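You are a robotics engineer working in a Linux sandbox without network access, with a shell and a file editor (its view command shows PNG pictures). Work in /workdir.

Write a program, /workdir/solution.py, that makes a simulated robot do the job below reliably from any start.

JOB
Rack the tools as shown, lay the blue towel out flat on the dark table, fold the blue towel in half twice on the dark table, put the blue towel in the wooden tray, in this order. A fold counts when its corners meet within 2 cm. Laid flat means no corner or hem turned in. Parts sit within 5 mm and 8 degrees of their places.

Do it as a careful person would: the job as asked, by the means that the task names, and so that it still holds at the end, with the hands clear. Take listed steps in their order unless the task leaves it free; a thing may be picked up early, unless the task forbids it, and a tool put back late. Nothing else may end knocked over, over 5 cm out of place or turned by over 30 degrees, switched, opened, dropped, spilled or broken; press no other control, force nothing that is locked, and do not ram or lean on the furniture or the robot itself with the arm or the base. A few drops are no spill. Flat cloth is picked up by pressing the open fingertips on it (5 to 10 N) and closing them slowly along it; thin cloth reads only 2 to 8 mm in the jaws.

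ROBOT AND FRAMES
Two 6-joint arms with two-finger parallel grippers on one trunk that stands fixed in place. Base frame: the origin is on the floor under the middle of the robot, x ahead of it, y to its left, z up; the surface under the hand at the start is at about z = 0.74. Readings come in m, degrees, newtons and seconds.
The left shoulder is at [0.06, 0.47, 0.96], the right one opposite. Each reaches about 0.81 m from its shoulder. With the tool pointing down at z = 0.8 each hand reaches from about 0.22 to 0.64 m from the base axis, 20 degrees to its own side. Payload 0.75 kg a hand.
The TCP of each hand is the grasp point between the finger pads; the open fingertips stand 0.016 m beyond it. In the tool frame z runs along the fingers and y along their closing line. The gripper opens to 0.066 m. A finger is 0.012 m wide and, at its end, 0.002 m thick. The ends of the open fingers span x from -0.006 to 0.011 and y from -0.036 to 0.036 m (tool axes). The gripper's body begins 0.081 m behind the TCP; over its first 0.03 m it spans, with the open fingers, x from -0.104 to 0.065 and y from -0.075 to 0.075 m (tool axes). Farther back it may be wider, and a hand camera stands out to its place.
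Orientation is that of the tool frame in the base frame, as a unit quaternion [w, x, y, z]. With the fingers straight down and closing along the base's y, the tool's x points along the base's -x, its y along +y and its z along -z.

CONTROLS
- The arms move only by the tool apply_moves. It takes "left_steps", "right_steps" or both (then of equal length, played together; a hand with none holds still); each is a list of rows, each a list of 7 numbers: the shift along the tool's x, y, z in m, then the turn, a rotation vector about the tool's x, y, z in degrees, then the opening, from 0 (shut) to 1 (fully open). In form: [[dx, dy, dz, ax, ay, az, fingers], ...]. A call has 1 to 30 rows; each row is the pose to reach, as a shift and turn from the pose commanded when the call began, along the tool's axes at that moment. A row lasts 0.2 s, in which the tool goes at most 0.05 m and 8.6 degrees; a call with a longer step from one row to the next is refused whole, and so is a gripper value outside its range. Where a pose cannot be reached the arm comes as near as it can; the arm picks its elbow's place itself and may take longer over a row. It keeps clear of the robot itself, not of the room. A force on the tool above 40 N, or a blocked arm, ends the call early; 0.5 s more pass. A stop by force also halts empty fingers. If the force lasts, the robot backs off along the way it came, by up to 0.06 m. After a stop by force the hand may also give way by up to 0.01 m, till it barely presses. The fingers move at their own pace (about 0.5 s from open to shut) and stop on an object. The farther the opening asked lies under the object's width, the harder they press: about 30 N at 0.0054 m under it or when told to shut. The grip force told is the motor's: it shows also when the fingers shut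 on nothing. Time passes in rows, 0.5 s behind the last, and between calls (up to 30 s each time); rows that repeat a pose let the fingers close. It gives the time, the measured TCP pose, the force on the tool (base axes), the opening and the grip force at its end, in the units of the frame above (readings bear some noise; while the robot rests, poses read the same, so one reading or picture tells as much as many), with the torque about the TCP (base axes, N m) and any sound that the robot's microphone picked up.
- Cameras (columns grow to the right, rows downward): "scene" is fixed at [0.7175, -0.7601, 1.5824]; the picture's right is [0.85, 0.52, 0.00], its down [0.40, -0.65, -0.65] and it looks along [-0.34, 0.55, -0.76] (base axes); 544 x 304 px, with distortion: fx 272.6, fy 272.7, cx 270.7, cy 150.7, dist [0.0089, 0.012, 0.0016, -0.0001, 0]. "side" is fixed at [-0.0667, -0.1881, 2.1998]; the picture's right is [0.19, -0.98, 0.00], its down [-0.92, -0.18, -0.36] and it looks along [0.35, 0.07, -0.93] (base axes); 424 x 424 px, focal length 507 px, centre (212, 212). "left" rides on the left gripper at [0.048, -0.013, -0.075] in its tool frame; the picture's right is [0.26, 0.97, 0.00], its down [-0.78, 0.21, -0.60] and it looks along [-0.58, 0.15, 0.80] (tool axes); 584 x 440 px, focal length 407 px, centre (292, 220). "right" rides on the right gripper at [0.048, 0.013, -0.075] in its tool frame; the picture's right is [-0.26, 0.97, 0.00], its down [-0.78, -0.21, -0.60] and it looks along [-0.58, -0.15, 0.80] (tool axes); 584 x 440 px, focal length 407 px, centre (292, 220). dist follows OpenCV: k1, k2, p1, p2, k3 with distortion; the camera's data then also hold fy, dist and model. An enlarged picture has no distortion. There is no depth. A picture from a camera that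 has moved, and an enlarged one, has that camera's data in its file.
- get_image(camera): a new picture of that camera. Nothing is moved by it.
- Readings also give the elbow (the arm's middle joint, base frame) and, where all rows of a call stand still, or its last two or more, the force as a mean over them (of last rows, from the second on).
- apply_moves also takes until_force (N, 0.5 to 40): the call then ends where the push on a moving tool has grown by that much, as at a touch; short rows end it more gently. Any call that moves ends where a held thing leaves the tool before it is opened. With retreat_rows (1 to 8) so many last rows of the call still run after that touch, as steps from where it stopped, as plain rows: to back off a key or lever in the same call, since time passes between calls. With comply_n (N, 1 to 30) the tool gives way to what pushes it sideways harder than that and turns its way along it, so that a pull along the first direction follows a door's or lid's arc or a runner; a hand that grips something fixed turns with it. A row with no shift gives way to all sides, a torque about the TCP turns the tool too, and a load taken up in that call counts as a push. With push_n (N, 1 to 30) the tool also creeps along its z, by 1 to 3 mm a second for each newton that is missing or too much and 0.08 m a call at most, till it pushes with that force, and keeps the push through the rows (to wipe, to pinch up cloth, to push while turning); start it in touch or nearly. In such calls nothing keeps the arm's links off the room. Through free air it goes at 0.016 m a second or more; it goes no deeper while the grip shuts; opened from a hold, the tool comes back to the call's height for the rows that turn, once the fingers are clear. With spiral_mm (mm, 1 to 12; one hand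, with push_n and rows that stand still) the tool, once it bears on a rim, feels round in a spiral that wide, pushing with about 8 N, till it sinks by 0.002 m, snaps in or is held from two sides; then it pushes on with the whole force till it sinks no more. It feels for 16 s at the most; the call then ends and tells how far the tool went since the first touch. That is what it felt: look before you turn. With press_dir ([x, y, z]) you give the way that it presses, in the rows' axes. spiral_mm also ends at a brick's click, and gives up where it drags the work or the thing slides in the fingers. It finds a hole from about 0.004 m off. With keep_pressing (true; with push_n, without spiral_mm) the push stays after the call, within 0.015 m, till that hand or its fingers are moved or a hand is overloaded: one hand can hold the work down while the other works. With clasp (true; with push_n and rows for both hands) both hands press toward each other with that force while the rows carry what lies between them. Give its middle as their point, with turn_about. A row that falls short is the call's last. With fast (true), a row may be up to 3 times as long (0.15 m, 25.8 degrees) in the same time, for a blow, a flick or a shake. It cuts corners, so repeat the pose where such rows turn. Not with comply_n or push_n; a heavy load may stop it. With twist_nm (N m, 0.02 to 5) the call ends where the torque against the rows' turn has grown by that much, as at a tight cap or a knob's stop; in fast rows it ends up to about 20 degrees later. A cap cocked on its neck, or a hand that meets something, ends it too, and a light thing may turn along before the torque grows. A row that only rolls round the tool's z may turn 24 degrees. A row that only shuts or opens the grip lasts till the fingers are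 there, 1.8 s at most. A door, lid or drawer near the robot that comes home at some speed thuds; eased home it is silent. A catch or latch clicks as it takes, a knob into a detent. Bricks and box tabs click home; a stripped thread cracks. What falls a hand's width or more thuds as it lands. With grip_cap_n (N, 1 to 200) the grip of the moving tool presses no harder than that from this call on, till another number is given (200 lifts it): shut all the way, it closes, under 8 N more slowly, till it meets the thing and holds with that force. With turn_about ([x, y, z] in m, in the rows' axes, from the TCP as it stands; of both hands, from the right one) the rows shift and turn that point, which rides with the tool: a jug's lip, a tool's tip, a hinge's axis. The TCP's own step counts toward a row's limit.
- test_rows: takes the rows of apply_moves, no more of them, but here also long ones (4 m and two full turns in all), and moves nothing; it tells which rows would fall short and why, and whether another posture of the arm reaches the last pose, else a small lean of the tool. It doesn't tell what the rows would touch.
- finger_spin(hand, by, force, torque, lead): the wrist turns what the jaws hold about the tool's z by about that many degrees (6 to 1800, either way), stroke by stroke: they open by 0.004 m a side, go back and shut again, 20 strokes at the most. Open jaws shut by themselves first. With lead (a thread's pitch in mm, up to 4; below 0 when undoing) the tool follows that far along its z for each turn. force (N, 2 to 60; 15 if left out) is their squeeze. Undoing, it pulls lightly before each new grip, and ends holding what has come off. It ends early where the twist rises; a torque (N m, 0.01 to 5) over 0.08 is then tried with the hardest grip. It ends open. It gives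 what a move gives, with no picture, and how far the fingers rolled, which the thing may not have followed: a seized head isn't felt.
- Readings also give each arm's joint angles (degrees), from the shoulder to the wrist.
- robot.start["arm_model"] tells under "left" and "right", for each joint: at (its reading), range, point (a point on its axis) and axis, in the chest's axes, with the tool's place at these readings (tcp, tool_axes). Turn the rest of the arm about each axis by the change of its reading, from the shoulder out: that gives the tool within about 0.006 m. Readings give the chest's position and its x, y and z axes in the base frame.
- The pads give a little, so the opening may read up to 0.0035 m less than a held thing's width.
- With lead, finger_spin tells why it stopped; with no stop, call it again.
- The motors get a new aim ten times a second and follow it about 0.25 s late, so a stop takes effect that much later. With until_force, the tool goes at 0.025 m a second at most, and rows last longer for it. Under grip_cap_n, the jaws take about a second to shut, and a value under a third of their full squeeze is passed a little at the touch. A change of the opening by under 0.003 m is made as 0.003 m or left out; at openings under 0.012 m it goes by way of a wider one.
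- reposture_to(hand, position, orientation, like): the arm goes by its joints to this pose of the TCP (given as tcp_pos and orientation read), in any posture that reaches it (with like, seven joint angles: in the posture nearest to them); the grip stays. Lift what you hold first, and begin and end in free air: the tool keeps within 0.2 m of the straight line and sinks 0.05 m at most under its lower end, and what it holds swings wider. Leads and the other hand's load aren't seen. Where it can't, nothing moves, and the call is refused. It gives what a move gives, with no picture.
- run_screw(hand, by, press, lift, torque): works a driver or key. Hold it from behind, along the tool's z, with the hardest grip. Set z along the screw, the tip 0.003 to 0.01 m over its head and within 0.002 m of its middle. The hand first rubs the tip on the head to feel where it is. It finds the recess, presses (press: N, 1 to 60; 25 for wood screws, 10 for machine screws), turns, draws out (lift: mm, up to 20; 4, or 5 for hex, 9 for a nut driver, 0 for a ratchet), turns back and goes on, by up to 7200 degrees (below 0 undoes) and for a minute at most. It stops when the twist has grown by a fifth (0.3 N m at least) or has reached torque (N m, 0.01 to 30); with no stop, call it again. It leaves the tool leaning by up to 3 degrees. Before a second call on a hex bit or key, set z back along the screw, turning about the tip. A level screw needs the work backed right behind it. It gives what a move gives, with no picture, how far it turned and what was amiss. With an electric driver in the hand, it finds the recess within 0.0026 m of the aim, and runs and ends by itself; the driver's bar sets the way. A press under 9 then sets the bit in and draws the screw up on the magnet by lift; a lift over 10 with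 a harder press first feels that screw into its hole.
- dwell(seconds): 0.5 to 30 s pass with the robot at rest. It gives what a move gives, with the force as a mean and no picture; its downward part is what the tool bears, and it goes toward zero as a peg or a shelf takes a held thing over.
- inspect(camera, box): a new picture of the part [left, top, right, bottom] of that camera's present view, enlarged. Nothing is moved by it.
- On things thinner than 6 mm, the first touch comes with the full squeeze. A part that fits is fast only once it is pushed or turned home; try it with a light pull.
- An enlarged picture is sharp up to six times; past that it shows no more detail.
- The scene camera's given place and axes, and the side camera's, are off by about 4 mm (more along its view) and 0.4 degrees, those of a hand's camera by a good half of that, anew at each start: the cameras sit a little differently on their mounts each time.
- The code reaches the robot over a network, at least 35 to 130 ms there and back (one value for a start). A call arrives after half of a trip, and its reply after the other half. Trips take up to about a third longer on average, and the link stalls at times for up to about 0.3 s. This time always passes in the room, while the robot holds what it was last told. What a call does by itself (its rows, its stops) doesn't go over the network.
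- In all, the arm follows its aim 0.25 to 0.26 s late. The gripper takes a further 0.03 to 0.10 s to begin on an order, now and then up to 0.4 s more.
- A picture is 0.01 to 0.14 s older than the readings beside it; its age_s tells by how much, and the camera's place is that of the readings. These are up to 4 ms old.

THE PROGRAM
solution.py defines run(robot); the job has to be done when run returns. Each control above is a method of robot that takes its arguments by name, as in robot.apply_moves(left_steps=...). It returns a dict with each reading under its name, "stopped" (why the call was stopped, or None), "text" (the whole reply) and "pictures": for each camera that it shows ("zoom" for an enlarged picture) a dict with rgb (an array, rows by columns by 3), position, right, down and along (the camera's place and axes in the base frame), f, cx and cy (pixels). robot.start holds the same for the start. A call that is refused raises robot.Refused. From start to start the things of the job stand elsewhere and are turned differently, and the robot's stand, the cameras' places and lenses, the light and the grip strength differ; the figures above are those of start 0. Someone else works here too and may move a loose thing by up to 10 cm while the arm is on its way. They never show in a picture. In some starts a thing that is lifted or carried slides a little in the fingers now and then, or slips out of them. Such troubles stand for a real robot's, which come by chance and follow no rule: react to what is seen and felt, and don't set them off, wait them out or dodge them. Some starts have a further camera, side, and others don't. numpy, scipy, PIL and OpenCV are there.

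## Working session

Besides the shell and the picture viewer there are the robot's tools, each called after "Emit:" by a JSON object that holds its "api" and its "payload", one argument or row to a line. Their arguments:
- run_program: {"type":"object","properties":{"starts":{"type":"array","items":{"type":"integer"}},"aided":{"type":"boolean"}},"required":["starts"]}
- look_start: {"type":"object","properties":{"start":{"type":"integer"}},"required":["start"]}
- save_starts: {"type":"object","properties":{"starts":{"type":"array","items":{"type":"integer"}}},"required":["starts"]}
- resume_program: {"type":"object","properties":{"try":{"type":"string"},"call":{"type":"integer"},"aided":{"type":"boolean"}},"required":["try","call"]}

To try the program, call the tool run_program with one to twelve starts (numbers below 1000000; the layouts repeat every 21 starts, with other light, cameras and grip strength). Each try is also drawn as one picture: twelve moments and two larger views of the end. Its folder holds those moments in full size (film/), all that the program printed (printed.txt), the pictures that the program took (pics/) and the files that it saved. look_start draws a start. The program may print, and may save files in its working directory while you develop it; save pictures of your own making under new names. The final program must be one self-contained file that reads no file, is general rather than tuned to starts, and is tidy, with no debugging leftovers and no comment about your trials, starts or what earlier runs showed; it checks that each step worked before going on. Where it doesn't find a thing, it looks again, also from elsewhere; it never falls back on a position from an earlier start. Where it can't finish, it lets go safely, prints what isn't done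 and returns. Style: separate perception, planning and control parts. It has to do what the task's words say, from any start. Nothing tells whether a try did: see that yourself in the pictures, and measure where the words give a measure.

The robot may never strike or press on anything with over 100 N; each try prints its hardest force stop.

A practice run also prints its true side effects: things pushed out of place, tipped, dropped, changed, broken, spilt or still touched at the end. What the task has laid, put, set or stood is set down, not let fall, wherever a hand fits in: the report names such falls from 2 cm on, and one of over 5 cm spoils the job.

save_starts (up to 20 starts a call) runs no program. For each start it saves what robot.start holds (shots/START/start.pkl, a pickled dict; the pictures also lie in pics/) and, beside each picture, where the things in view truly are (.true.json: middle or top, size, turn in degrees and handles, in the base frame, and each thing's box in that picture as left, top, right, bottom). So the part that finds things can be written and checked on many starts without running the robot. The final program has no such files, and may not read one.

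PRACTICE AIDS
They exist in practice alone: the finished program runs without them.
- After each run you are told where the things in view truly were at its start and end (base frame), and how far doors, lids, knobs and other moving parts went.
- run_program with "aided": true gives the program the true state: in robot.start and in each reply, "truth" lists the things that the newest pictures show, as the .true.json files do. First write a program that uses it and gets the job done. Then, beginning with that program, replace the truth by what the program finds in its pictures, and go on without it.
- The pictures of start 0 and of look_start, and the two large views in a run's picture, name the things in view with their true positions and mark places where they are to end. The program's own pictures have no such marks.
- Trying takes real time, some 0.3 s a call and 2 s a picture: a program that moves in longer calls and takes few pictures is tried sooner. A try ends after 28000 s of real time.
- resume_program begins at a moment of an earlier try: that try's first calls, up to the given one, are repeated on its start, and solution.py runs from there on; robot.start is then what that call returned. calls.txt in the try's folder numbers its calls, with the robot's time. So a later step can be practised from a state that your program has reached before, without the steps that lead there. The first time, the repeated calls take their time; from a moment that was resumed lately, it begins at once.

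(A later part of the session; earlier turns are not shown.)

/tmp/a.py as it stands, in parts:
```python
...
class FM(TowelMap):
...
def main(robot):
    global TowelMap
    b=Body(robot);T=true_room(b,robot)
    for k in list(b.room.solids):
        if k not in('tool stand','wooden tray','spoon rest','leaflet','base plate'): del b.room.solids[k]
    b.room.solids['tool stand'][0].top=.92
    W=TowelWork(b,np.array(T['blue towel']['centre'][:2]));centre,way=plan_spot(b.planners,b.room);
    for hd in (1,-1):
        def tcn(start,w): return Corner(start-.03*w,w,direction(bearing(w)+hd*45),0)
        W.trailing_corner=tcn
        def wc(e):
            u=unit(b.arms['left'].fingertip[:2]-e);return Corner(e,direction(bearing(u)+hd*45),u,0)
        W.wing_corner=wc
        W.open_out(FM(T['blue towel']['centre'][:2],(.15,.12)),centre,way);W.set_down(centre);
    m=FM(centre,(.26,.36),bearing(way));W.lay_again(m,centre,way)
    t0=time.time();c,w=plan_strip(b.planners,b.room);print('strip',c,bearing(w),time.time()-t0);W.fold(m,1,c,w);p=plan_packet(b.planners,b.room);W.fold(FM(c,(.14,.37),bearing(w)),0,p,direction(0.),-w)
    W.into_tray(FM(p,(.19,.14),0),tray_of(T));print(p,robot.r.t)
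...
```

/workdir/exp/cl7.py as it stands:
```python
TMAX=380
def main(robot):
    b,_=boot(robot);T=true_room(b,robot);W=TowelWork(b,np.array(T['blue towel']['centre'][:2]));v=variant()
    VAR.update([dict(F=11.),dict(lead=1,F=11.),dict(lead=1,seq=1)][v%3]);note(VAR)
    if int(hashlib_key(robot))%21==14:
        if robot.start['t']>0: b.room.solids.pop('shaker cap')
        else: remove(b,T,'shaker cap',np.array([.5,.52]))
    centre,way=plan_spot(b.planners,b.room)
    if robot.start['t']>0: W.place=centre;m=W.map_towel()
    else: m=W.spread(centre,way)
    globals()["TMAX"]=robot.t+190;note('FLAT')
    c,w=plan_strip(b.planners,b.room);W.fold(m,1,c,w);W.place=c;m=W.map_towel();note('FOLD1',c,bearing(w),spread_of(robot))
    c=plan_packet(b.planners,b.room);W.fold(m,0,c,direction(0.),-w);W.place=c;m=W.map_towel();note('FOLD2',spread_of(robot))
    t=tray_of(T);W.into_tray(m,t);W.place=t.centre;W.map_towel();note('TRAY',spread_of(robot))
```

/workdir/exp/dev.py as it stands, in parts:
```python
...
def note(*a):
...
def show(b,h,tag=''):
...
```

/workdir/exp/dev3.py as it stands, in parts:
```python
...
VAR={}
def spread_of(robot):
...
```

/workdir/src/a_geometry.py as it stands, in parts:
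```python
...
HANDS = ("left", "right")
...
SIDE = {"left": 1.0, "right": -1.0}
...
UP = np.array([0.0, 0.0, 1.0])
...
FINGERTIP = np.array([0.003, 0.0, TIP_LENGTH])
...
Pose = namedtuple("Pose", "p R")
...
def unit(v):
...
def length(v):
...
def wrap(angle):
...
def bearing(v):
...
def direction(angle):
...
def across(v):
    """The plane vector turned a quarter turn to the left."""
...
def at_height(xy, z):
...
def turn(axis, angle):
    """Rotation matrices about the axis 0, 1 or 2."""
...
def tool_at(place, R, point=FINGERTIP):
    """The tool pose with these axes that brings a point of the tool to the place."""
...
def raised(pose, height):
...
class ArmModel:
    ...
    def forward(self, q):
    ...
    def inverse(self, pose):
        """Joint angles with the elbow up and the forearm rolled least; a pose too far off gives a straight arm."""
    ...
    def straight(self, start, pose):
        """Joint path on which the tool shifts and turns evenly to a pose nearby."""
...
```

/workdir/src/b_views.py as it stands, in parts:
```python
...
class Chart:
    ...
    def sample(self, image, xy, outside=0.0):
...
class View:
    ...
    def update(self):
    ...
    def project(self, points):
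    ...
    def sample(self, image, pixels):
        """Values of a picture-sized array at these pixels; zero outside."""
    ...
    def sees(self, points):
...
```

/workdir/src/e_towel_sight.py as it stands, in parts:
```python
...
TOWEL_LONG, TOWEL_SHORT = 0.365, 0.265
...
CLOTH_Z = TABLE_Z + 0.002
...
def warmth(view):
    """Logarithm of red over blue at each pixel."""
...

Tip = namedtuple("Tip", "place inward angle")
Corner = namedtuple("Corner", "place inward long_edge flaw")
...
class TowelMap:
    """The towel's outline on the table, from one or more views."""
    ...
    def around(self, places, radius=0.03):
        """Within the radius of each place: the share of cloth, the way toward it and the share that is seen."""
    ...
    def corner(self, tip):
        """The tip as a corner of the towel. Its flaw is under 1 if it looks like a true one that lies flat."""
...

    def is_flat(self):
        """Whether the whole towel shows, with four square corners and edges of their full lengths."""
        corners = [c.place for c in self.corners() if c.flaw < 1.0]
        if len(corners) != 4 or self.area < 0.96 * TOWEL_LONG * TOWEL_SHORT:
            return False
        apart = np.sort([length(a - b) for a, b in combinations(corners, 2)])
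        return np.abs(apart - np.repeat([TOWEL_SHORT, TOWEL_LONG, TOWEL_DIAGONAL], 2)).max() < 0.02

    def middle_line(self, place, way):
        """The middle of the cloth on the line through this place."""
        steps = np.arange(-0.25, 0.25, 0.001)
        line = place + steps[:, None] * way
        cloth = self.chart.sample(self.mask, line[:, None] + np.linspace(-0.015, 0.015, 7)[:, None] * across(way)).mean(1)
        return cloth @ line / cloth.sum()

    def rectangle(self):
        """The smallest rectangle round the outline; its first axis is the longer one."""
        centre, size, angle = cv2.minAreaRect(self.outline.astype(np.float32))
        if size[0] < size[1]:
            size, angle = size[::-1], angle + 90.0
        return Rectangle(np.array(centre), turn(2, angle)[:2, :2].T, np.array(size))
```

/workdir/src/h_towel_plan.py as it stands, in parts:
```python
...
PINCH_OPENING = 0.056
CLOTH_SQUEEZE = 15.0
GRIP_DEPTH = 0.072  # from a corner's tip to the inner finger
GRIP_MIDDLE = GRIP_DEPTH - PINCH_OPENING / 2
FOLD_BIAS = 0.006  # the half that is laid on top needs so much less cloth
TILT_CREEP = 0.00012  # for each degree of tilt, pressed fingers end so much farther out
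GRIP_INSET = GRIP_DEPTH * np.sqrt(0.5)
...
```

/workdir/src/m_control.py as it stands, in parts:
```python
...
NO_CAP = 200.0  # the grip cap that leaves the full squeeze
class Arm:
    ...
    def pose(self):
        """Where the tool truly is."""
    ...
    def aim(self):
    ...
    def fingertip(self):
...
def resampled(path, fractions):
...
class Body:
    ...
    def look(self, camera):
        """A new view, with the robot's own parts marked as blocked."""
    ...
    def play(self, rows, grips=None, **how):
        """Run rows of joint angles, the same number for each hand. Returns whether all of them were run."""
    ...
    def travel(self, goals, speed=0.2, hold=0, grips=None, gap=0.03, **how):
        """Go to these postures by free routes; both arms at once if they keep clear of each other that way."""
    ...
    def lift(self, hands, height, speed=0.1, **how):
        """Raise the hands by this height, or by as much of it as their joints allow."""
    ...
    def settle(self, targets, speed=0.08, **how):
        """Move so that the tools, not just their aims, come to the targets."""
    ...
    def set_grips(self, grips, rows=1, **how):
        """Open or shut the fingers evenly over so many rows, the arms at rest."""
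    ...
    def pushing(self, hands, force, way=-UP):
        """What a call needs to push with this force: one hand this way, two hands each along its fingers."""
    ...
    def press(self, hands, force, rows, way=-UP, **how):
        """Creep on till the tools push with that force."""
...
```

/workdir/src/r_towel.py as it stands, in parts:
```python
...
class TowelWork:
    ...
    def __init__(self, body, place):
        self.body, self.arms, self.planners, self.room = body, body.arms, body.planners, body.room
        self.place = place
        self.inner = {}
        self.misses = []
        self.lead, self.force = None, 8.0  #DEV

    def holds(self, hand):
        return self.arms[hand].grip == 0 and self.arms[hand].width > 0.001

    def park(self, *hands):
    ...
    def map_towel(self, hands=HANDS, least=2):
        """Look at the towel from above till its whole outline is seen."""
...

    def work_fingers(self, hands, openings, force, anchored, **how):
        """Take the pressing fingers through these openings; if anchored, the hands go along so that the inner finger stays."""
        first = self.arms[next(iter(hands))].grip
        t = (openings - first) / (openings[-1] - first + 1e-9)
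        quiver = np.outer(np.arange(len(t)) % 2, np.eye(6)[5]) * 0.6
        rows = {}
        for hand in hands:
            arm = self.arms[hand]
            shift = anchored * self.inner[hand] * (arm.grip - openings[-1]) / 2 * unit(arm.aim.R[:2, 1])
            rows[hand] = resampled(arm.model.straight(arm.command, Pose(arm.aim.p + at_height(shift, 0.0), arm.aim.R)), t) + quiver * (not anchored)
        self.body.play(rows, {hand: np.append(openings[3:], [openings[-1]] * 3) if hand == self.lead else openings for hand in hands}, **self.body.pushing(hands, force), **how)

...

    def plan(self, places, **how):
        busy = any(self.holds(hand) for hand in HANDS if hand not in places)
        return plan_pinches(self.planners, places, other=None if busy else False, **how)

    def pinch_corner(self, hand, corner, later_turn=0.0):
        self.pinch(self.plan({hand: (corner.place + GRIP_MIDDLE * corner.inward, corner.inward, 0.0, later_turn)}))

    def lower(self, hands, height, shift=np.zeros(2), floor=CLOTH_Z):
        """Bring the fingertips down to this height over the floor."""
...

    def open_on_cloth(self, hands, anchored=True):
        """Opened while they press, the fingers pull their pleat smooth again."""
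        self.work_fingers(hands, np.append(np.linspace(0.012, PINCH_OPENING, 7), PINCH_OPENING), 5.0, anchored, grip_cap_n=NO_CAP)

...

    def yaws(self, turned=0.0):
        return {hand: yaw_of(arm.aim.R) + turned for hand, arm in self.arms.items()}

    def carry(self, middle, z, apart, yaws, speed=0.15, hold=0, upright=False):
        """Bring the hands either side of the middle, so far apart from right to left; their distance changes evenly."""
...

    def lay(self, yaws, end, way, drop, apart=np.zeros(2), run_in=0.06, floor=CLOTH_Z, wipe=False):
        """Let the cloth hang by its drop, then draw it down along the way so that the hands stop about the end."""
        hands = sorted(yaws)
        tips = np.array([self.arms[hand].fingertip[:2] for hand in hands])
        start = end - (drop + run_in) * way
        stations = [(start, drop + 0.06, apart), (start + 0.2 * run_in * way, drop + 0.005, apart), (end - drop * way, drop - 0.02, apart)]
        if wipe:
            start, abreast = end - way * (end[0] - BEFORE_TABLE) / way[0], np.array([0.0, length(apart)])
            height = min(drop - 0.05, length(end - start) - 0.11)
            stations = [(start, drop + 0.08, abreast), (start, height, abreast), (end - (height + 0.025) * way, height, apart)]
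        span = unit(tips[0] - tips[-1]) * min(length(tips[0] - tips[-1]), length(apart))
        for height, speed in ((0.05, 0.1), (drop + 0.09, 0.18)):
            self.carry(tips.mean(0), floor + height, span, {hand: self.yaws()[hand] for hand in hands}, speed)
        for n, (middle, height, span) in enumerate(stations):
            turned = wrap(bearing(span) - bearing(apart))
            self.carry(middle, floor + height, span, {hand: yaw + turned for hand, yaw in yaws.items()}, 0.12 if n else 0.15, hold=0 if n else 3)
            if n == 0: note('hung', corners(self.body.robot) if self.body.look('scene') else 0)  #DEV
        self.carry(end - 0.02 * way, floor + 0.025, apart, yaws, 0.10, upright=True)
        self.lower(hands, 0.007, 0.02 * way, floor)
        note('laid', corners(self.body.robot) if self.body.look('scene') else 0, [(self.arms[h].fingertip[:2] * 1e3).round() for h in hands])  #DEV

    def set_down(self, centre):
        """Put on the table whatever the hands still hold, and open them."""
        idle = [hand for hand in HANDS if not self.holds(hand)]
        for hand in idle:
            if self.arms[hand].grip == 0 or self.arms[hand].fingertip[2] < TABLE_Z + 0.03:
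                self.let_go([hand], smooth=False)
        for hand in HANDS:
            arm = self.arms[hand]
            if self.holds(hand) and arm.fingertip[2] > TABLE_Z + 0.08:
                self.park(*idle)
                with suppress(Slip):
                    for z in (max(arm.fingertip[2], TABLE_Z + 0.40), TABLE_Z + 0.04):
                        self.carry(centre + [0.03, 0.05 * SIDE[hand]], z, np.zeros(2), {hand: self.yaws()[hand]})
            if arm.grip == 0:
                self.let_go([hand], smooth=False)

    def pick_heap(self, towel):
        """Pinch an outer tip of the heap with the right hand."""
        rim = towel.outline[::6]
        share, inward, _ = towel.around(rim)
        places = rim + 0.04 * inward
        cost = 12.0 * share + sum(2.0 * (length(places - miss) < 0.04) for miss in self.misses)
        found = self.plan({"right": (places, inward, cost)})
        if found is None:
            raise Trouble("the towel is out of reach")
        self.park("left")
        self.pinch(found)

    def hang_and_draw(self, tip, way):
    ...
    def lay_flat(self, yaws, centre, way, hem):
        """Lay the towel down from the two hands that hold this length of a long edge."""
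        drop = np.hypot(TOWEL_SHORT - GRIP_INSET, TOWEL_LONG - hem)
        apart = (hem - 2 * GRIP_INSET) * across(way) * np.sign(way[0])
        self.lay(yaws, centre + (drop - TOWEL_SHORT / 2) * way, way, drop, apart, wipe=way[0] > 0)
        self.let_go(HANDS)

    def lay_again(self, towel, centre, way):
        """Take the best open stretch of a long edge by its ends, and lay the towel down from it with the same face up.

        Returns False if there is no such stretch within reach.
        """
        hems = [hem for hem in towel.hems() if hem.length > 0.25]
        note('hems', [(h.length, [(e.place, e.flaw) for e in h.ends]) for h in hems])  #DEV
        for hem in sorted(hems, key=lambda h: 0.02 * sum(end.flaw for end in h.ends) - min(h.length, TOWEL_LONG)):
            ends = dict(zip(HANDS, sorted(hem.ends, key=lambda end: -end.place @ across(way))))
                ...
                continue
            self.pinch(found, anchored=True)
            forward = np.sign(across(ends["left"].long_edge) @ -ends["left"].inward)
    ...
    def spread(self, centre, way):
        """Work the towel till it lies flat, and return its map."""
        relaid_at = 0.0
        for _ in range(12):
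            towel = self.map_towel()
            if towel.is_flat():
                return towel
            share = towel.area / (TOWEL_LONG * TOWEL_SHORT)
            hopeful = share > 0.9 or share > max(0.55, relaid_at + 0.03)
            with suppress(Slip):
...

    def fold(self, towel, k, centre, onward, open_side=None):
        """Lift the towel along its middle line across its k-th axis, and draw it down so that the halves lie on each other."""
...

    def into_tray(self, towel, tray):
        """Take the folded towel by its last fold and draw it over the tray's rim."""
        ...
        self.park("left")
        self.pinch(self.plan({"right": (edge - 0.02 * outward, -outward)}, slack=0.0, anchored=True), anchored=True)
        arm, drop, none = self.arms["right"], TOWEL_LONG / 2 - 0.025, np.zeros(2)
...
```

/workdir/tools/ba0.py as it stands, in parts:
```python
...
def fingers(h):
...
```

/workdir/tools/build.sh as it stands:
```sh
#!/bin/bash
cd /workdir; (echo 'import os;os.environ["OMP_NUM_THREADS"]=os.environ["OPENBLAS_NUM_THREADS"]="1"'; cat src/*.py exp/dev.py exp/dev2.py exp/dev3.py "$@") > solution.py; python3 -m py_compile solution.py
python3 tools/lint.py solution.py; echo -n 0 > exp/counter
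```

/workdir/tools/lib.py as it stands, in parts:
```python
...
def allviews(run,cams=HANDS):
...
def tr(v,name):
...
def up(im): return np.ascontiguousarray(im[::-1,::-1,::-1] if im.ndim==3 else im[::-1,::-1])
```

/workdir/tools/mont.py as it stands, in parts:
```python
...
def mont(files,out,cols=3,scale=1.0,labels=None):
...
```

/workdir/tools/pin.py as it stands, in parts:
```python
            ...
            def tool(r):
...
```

```bash
cd /workdir; python3 - <<'E'
p='src/e_towel_sight.py';s=open(p).read()
a=s.index('    def is_flat(self)');b=s.index('    def middle_line(')
s=s[:a]+'''    def is_flat(self, shortfall):
        """Whether the whole towel shows, with four square corners and edges that lack no more than so much."""
        box = self.rectangle()
        corners = self.outline[((self.outline - box.centre) @ box.axes.T @ [[1, 1, -1, -1], [1, -1, -1, 1]]).argmax(0)]
        share, _, seen = self.around(corners, 0.02)
        edges = length(corners - np.roll(corners, -1, 0)) - [TOWEL_SHORT, TOWEL_LONG] * 2
        return self.area > 0.96 * TOWEL_LONG * TOWEL_SHORT and share.max() < 0.375 and seen.min() > 0.75 and edges.min() > -shortfall

'''+s[b:]
s=s.replace('''Tip = namedtuple(''','''def way_to_stripe(views, place, way):
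    """How far along the way from this place the nearest white stripe lies; None if none shows."""
    steps = np.arange(-0.05, 0.05, 0.0005)
    spots = at_height(place + steps[:, None, None] * way + np.linspace(-0.008, 0.012, 6)[:, None] * across(way), CLOTH_Z)
    view = max(views, key=lambda v: v.sees(spots).mean())
    profile = view.sample(warmth(view), view.project(spots)[0]).mean(1)
    ridge = ndimage.gaussian_filter1d(profile, 5.0) - ndimage.gaussian_filter1d(profile, 25.0)
    best = np.argmax(ridge * (np.abs(steps) < 0.021))
    return steps[best] if view.sees(spots[max(best - 20, 0):best + 20]).mean() > 0.9 and abs(steps[best]) < 0.02 else None


Tip = namedtuple(''')
s=s.replace('''    def rectangle(self):''','''    def middle_from_stripe(self, way):
        """How far along the way the towel's middle line lies from the stripe next to it."""
        found = [way_to_stripe(self.views, self.middle_line(self.centre + side * across(way), way), way) for side in np.linspace(-0.1, 0.1, 7)]
        return np.clip(-np.median([step for step in found if step is not None] or 0.0), -0.004, 0.004)

    def rectangle(self):''')
open(p,'w').write(s)

p='src/h_towel_plan.py';s=open(p).read()
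s=s.replace("GRIP_DEPTH = 0.072 ","GRIP_DEPTH = 0.082 ").replace("FOLD_BIAS = 0.006  # the half that is laid on top needs so much less cloth\n","")
open(p,'w').write(s)

p='src/r_towel.py';s=open(p).read()
a=s.index('    def work_fingers(');b=s.index('    def plan(self')
s=s[:a]+'''    def work_fingers(self, hands, openings, force, inward, **how):
        """Take the pressing fingers through these openings while the hands go so far toward their inner fingers."""
        first = self.arms[next(iter(hands))].grip
        t = (openings - first) / (openings[-1] - first + 1e-9)
        quiver = np.outer(np.arange(len(t)) % 2, np.eye(6)[5]) * 0.6 * (inward == 0)
        rows = {hand: resampled(self.arms[hand].model.straight(self.arms[hand].command, self.aim_inward(hand, inward)), t) + quiver for hand in hands}
        self.body.play(rows, dict.fromkeys(hands, openings), **self.body.pushing(hands, force), **how)

    def inward(self, hand):
        return self.inner[hand] * unit(self.arms[hand].aim.R[:2, 1])

    def aim_inward(self, hand, distance):
        return Pose(self.arms[hand].aim.p + at_height(distance * self.inward(hand), 0.0), self.arms[hand].aim.R)

    def close_on_cloth(self, targets, force, anchored, opening=PINCH_OPENING):
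        """From just above the targets: press the open fingertips on the cloth and close them slowly along it."""
        for height in (0.01, -0.001):
            self.body.settle({hand: raised(t, height) for hand, t in targets.items()}, grips=dict.fromkeys(targets, opening))
        self.body.press(targets, force, 4)
        for hand in targets: show(self.body, hand, 'pressed %s' % (self.arms[hand].pose.p - targets[hand].p))  #DEV
        self.work_fingers(targets, np.append(np.linspace(opening, 0.0, 9)[1:], [0.0] * 3), force, anchored * opening / 2, grip_cap_n=CLOTH_SQUEEZE)
        for cap in (0.8 * CLOTH_SQUEEZE, CLOTH_SQUEEZE):
            weak = [hand for hand in targets if self.holds(hand) and self.arms[hand].squeeze < 0.5 * CLOTH_SQUEEZE]
            if weak:
                self.body.set_grips(dict.fromkeys(weak, 0.0), grip_cap_n=cap)
        note('pinched', *['%s %.1f/%.0f' % (h, self.arms[h].width * 1e3, self.arms[h].squeeze) for h in targets])  #DEV

    def hover(self, pinches):
        """Bring the open hands over their pinches; returns the tool poses on the cloth."""
        if pinches is None:
            note('no pinch plan')  #DEV
            raise Slip
        targets = {hand: self.body.models[hand].forward(pinch.posture) for hand, pinch in pinches.items()}
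        self.inner.update({hand: pinch.inner for hand, pinch in pinches.items()})
        close = len(targets) == 2 and length(targets["left"].p - targets["right"].p) < 0.2
        for back, aside, height in [(0.02, 0.08, 0.09)] * bool(close) + [(0.0, 0.0, 0.06)]:
            self.body.travel({hand: self.body.models[hand].inverse(Pose(t.p + [-back, aside * SIDE[hand], height], t.R)) for hand, t in targets.items()},
                             hold=1, grips=dict.fromkeys(pinches, PINCH_OPENING), gap=0.02)
        return targets

    def pinch(self, targets, anchored=False):
        """Pinch the cloth below the hands; a hand that gets none of it tries again, with more weight on one finger."""
        self.body.settle({hand: raised(t, 0.028) for hand, t in targets.items()})
        for force, lean in ((8.0, 0.0), (10.0, 1.0), (10.0, -1.0)):
            self.close_on_cloth({hand: Pose(t.p, t.R @ turn(0, lean)) for hand, t in targets.items()}, force, anchored)
            for hand in targets: self.body.look(hand)  #DEV
            targets = {hand: t for hand, t in targets.items() if not self.holds(hand)}
            if not targets:
                return
            self.open_on_cloth(targets, anchored * PINCH_OPENING / 2)
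            self.body.lift(targets, 0.04)
        self.misses += [t.p[:2] for t in targets.values()]
        raise Slip

'''+s[b:]
s=s.replace("        self.lead, self.force = None, 8.0  #DEV\n\n    def holds","\n    def holds")
s=s.replace("self.pinch(self.plan({hand: (corner.place + GRIP_MIDDLE * corner.inward, corner.inward, 0.0, later_turn)}))","self.pinch(self.hover(self.plan({hand: (corner.place + GRIP_MIDDLE * corner.inward, corner.inward, 0.0, later_turn)})))")
a=s.index('    def open_on_cloth(');b=s.index('    def yaws(')
s=s[:a]+'''    def open_on_cloth(self, hands, outward):
        """Opened while they press and go so far outward, the fingers pull their pleat smooth again."""
        self.work_fingers(hands, np.append(np.linspace(0.012, PINCH_OPENING, 7), PINCH_OPENING), 5.0, -outward, grip_cap_n=NO_CAP)

    def let_go(self, hands):
        """Open the fingers and draw them up."""
        self.body.set_grips(dict.fromkeys(hands, 0.025), grip_cap_n=NO_CAP)
        self.body.lift(hands, 0.09)

    def land_corners(self):
        """Come down inward, so that the free tips trail and lie outward; then smooth the corners and let go."""
        for height, inward in ((0.012, 0.016), (-0.001, 0.002)):
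            self.body.settle({hand: tool_at(at_height(arm.fingertip[:2] + inward * self.inward(hand), CLOTH_Z + height), arm.pose.R)
                              for hand, arm in self.arms.items()})
        self.body.press(HANDS, 5.0, 3)
        note('laid', corners(self.body.robot) if self.body.look('scene') else 0, [(self.arms[h].fingertip[:2] * 1e3).round() for h in HANDS])  #DEV
        self.open_on_cloth(HANDS, PINCH_OPENING / 2 + 0.018)
        self.body.lift(HANDS, 0.09)

'''+s[b:]
s=s.replace(", smooth=False)",")")
s=s.replace('''        self.carry(end - 0.02 * way, floor + 0.025, apart, yaws, 0.10, upright=True)
        self.lower(hands, 0.007, 0.02 * way, floor)
        note('laid', corners(self.body.robot) if self.body.look('scene') else 0, [(self.arms[h].fingertip[:2] * 1e3).round() for h in hands])  #DEV
''','''        if corners_held:
            self.carry(end - 0.01 * way, floor + 0.04, apart, yaws, 0.10, upright=True)
            return
        self.carry(end - 0.02 * way, floor + 0.025, apart, yaws, 0.10, upright=True)
        self.lower(hands, 0.007, 0.02 * way, floor)
        note('down', corners(self.body.robot) if self.body.look('scene') else 0, [(self.arms[h].fingertip[:2] * 1e3).round() for h in hands])  #DEV
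''').replace("floor=CLOTH_Z, wipe=False):","floor=CLOTH_Z, wipe=False, corners_held=False):")
s=s.replace('''apart, wipe=way[0] > 0)
        self.let_go(HANDS)''','''apart, wipe=way[0] > 0, corners_held=True)
        self.land_corners()''')
s=s.replace('''        self.park("left")
        self.pinch(found)
''','''        self.park("left")
        self.pinch(self.hover(found))
''').replace("self.pinch(found, anchored=True)","self.pinch(self.hover(found), anchored=True)")
s=s.replace('''        relaid_at = 0.0
        for _ in range(12):
            towel = self.map_towel()
            if towel.is_flat():
                return towel
''','''        relaid_at, shortfall = 0.0, 0.015
        for _ in range(12):
            towel = self.map_towel()
            if towel.is_flat(shortfall):
                return towel
''').replace('''            hopeful = share > 0.9 or''','''            shortfall = min(shortfall + 0.005 * (share > 0.96), 0.025)
            hopeful = share > 0.9 or''')
a=s.index('    def fold(self');b=s.index('    def into_tray(')
s=s[:a]+'''    def hover_over_line(self, ends, way):
        """Bring a hand over each end of a line, to pinch along the way; returns the targets and the span from right to left."""
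        plans = [(self.plan({"left": (left, way), "right": (right, way)}, slack=0.0), left - right) for left, right in (ends, ends[::-1])]
        found, apart = min(plans, key=lambda plan: sum(pinch.cost for pinch in plan[0].values()) if plan[0] else np.inf)
        return self.hover(found), apart

    def lay_doubled(self, size, apart, centre, onward):
        """Draw down cloth of this length that hangs by its middle line, so that its halves lie on each other."""
        note('gathered', corners(self.body.robot), spread_of(self.body.robot))  #DEV
        drop = (size - PINCH_OPENING) / 2
        yaws = self.yaws(wrap(bearing(across(onward)) - bearing(apart)))
        self.lay(yaws, centre + (drop - size / 4) * onward, onward, drop, length(apart) * across(onward), wipe=True)
        self.let_go(HANDS)

    def fold_sheet(self, towel, centre, onward):
        """Fold the flat towel lengthwise; its middle stripe guides the pinches."""
        box = towel.rectangle()
        along, way = box.axes
        targets, apart = self.hover_over_line([towel.middle_line(box.centre + side * (box.size[0] / 2 - 0.025) * along, way) for side in (1, -1)], way)
        bias = towel.middle_from_stripe(way)
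        for hand, target in targets.items():
            step = way_to_stripe([self.body.look(hand)], (target.p + target.R @ FINGERTIP)[:2], way)
            note('stripe', hand, step, bias)  #DEV
            if step is not None:
                targets[hand] = Pose(target.p + at_height((step + bias) * way, 0.0), target.R)
        self.pinch(targets)
        self.lay_doubled(box.size[1], apart, centre, onward)

    def fold_strip(self, towel, open_side, centre):
        """Fold the strip across. The hand at its closed edge raises a ridge of both layers, which the other then takes."""
        box = towel.rectangle()
        way, outward = box.axes[0], box.axes[1] * np.sign(box.axes[1] @ open_side)
        ends = [towel.middle_line(box.centre + step * outward, way) for step in (box.size[1] / 2 - 0.028, 0.015 - box.size[1] / 2)]
        targets, apart = self.hover_over_line(ends, way)
        second, first = HANDS if apart @ outward > 0 else HANDS[::-1]
        self.body.settle({second: raised(targets[second], 0.04)})
        self.pinch({first: targets[first]})
        if VAR.get('lift'): self.lower([first], VAR['lift'])  #DEV
        self.body.look(second); note('first', corners(self.body.robot))  #DEV
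        self.close_on_cloth({second: targets[second]}, VAR.get('F', 8.0), False, VAR.get('open', PINCH_OPENING))
        self.body.look(second)  #DEV
        self.lay_doubled(box.size[0], apart, centre, direction(0.0))

'''+s[b:]
s=s.replace('self.pinch(self.plan({"right": (edge - 0.02 * outward, -outward)}, slack=0.0, anchored=True), anchored=True)','self.pinch(self.hover(self.plan({"right": (edge - 0.02 * outward, -outward)}, slack=0.0, anchored=True)), anchored=True)')
open(p,'w').write(s)
p='exp/cl7.py';s=open(p).read()
s=s.replace("W.fold(m,1,c,w)","W.fold_sheet(m,c,w)").replace("W.fold(m,0,c,direction(0.),-w)","W.fold_strip(m,-w,c)").replace("[dict(F=11.),dict(lead=1,F=11.),dict(lead=1,seq=1)][v%3]","[dict(lift=.015),dict(lift=.03,F=4.),dict()][v%3]")
open(p,'w').write(s)
p='/tmp/a.py';s=open(p).read()
s=s.replace("W.fold(m,1,c,w)","m.middle_from_stripe=lambda w:0;W.fold_sheet(m,c,w)").replace("W.fold(FM(c,(.14,.37),bearing(w)),0,p,direction(0.),-w)","VAR['lift']=.02;W.fold_strip(FM(c,(.14,.37),bearing(w)),-w,p)").replace("def main(robot):","spread_of=lambda r:''\ndef main(robot):")
open(p,'w').write(s)
E
tools/build.sh exp/cl7.py; for n in $(seq 0 20); do echo -n "$n: $(python3 /tmp/a.py $n | grep -v -E '^strip|^wall|^  |^$|\^\^' | cut -c1-40| tr '\n' '|' | cut -c1-200)"; done
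cd tools; python3 - <<'E'
from lib import *
for run,cs,mc in (('032_start5',(190,191),(184,188)),('032_start14',(88,89),(82,86)),('032_start56',(125,126),(119,123))):
    L,M,V=allviews(run);m=TowelMap([V[c] for c in range(mc[0],mc[1]+1) if c in V]);w=m.rectangle().axes[1];w*=np.sign(w[0])
    print(m.middle_from_stripe(w),[way_to_stripe([V[c]],(V[c].tool.p+V[c].tool.R@FINGERTIP)[:2],w) for c in cs])
E
```

```text
0: [ 0.38 -0.06] 353.40000000000003|1: [ 0.38 -0.06] 319.7999999999999|2: [ 0.38 -0.06] 323.1999999999999|3: [ 0.38 -0.02] 351.49999999999994|4: [ 0.38 -0.03] 319.8999999999999|5: [ 0.38 -0.06] 319.9999999999999|6: [ 0.38 -0.05] 319.7999999999999|7: [ 0.38 -0.06] 320.79999999999995|8: [ 0.38 -0.06] 349.6|9: [ 0.38 -0.06] 353.2999999999999|10: [ 0.38 -0.06] 319.1999999999999|11: [ 0.38 -0.06] 357.0|12: [ 0.38 -0.06] 324.19999999999993|13: [ 0.38 -0.06] 327.8999999999999|14: [ 0.38 -0.  ] 316.89999999999986|15: [ 0.38 -0.06] 351.8|16: [ 0.38 -0.06] 324.0|17: [ 0.38 -0.06] 320.2|18: [ 0.38 -0.06] 354.0999999999999|19: [ 0.38 -0.06] 351.79999999999995|20: [ 0.38 -0.06] 350.40000000000003|-0.004 [np.float64(0.014500000000000055), np.float64(0.018000000000000058)]
-0.004 [None, np.float64(0.014000000000000054)]
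-0.0020000000000000434 [np.float64(0.016500000000000056), np.float64(0.011000000000000051)]
```

```bash
cd /workdir/tools; cat > crop.py <<'E'
import sys
from lib import *
# crop.py run name n size : best n views of a thing, upright crops
def best(V,name,n,key=None):
    T=[t for v in V.values() for t in [tr(v,name)] if t][0];c=np.array(T['centre']);r=max(T['size'])*.55
    pts=c+np.array([[x,y,z] for x in(-1,0,1) for y in(-1,0,1) for z in(-1,1)])*[r*.8,r*.8,T['size'][2]/2]
    vs=[v for v in V.values() if v.sees(pts).mean()>.85];vs.sort(key=key or (lambda v:length(v.pose.p-c)));return T,vs[:n]
def cam_at(v,c,r,px):
    z=unit(c-v.pose.p);x=unit(np.cross(z,UP));R=np.stack([x,np.cross(z,x),z],1);f=px/2/(r/length(c-v.pose.p));K=np.array([[f,0,px/2],[0,f,px/2],[0,0,1]])
    H=v.K@v.pose.R.T@R@np.linalg.inv(K);return cv2.warpPerspective(v.rgb,H,(px,px),flags=cv2.INTER_CUBIC|cv2.WARP_INVERSE_MAP),lambda P:(lambda q:q[...,:2]/q[...,2:])((P-v.pose.p)@R@K.T)
if __name__=='__main__':
  ims=[];lab=[];px=int(sys.argv[2])
  for a in sys.argv[3:]:
    run,names,n=a.split(':');L,M,V=allviews(run)
    for name in names.split(','):
        T,vs=best(V,name,int(n))
        for v in vs:
            c=np.array(T['centre']);ims.append(cam_at(v,c,max(T['size'])*.68,px)[0][:,:,::-1]);d=c-v.pose.p;lab.append('%d %.2f %d'%(v.call,length(d),np.degrees(np.arccos(-unit(d)[2]))))
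  mont(ims,'/workdir/view/a.png',int(sys.argv[1]),1,lab)
E
python3 crop.py 4 350 "004_start0:tool stand:4" "004_start1:tool stand:4" "004_start13:tool stand:4"
```

```text
(no output)
```

View /workdir/view/a.png

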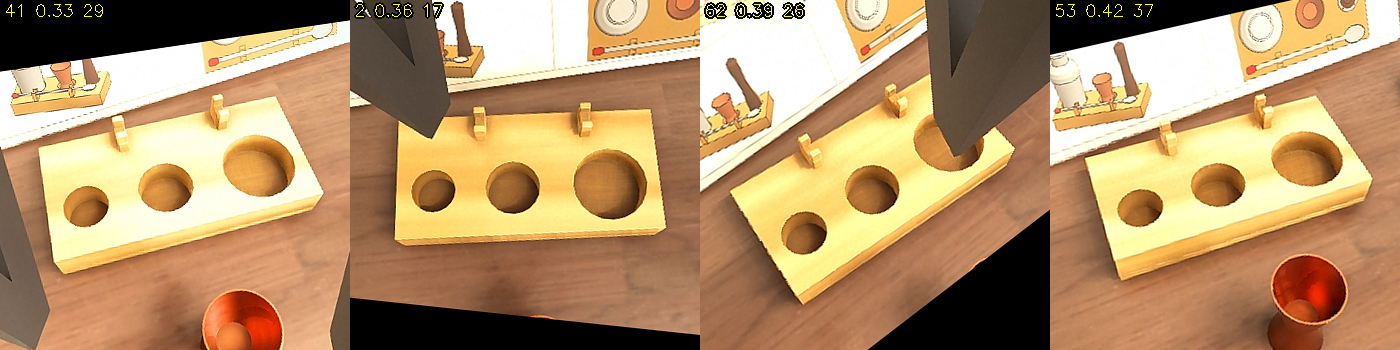

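```bash
cd /workdir/tools; ls ../runs | grep -E "^00[1-9]" | tr '\n' ' '; python3 crop.py 8 175 "004_start0:small shaker,copper jigger,walnut muddler,strainer top,shaker cap,short bar spoon:4" "004_start4:small shaker,copper jigger,walnut muddler,strainer top,shaker cap,short bar spoon:4"
```

```text
003_start0 004_start0 004_start1 004_start13 004_start4 005_start4 006_start0 007_start14 007_start18 007_start2 007_start5 007_start6 007_start7 008_start14 008_start18 008_start5 008_start7 009_start14 009_start3 009_start4 009_start5 
```

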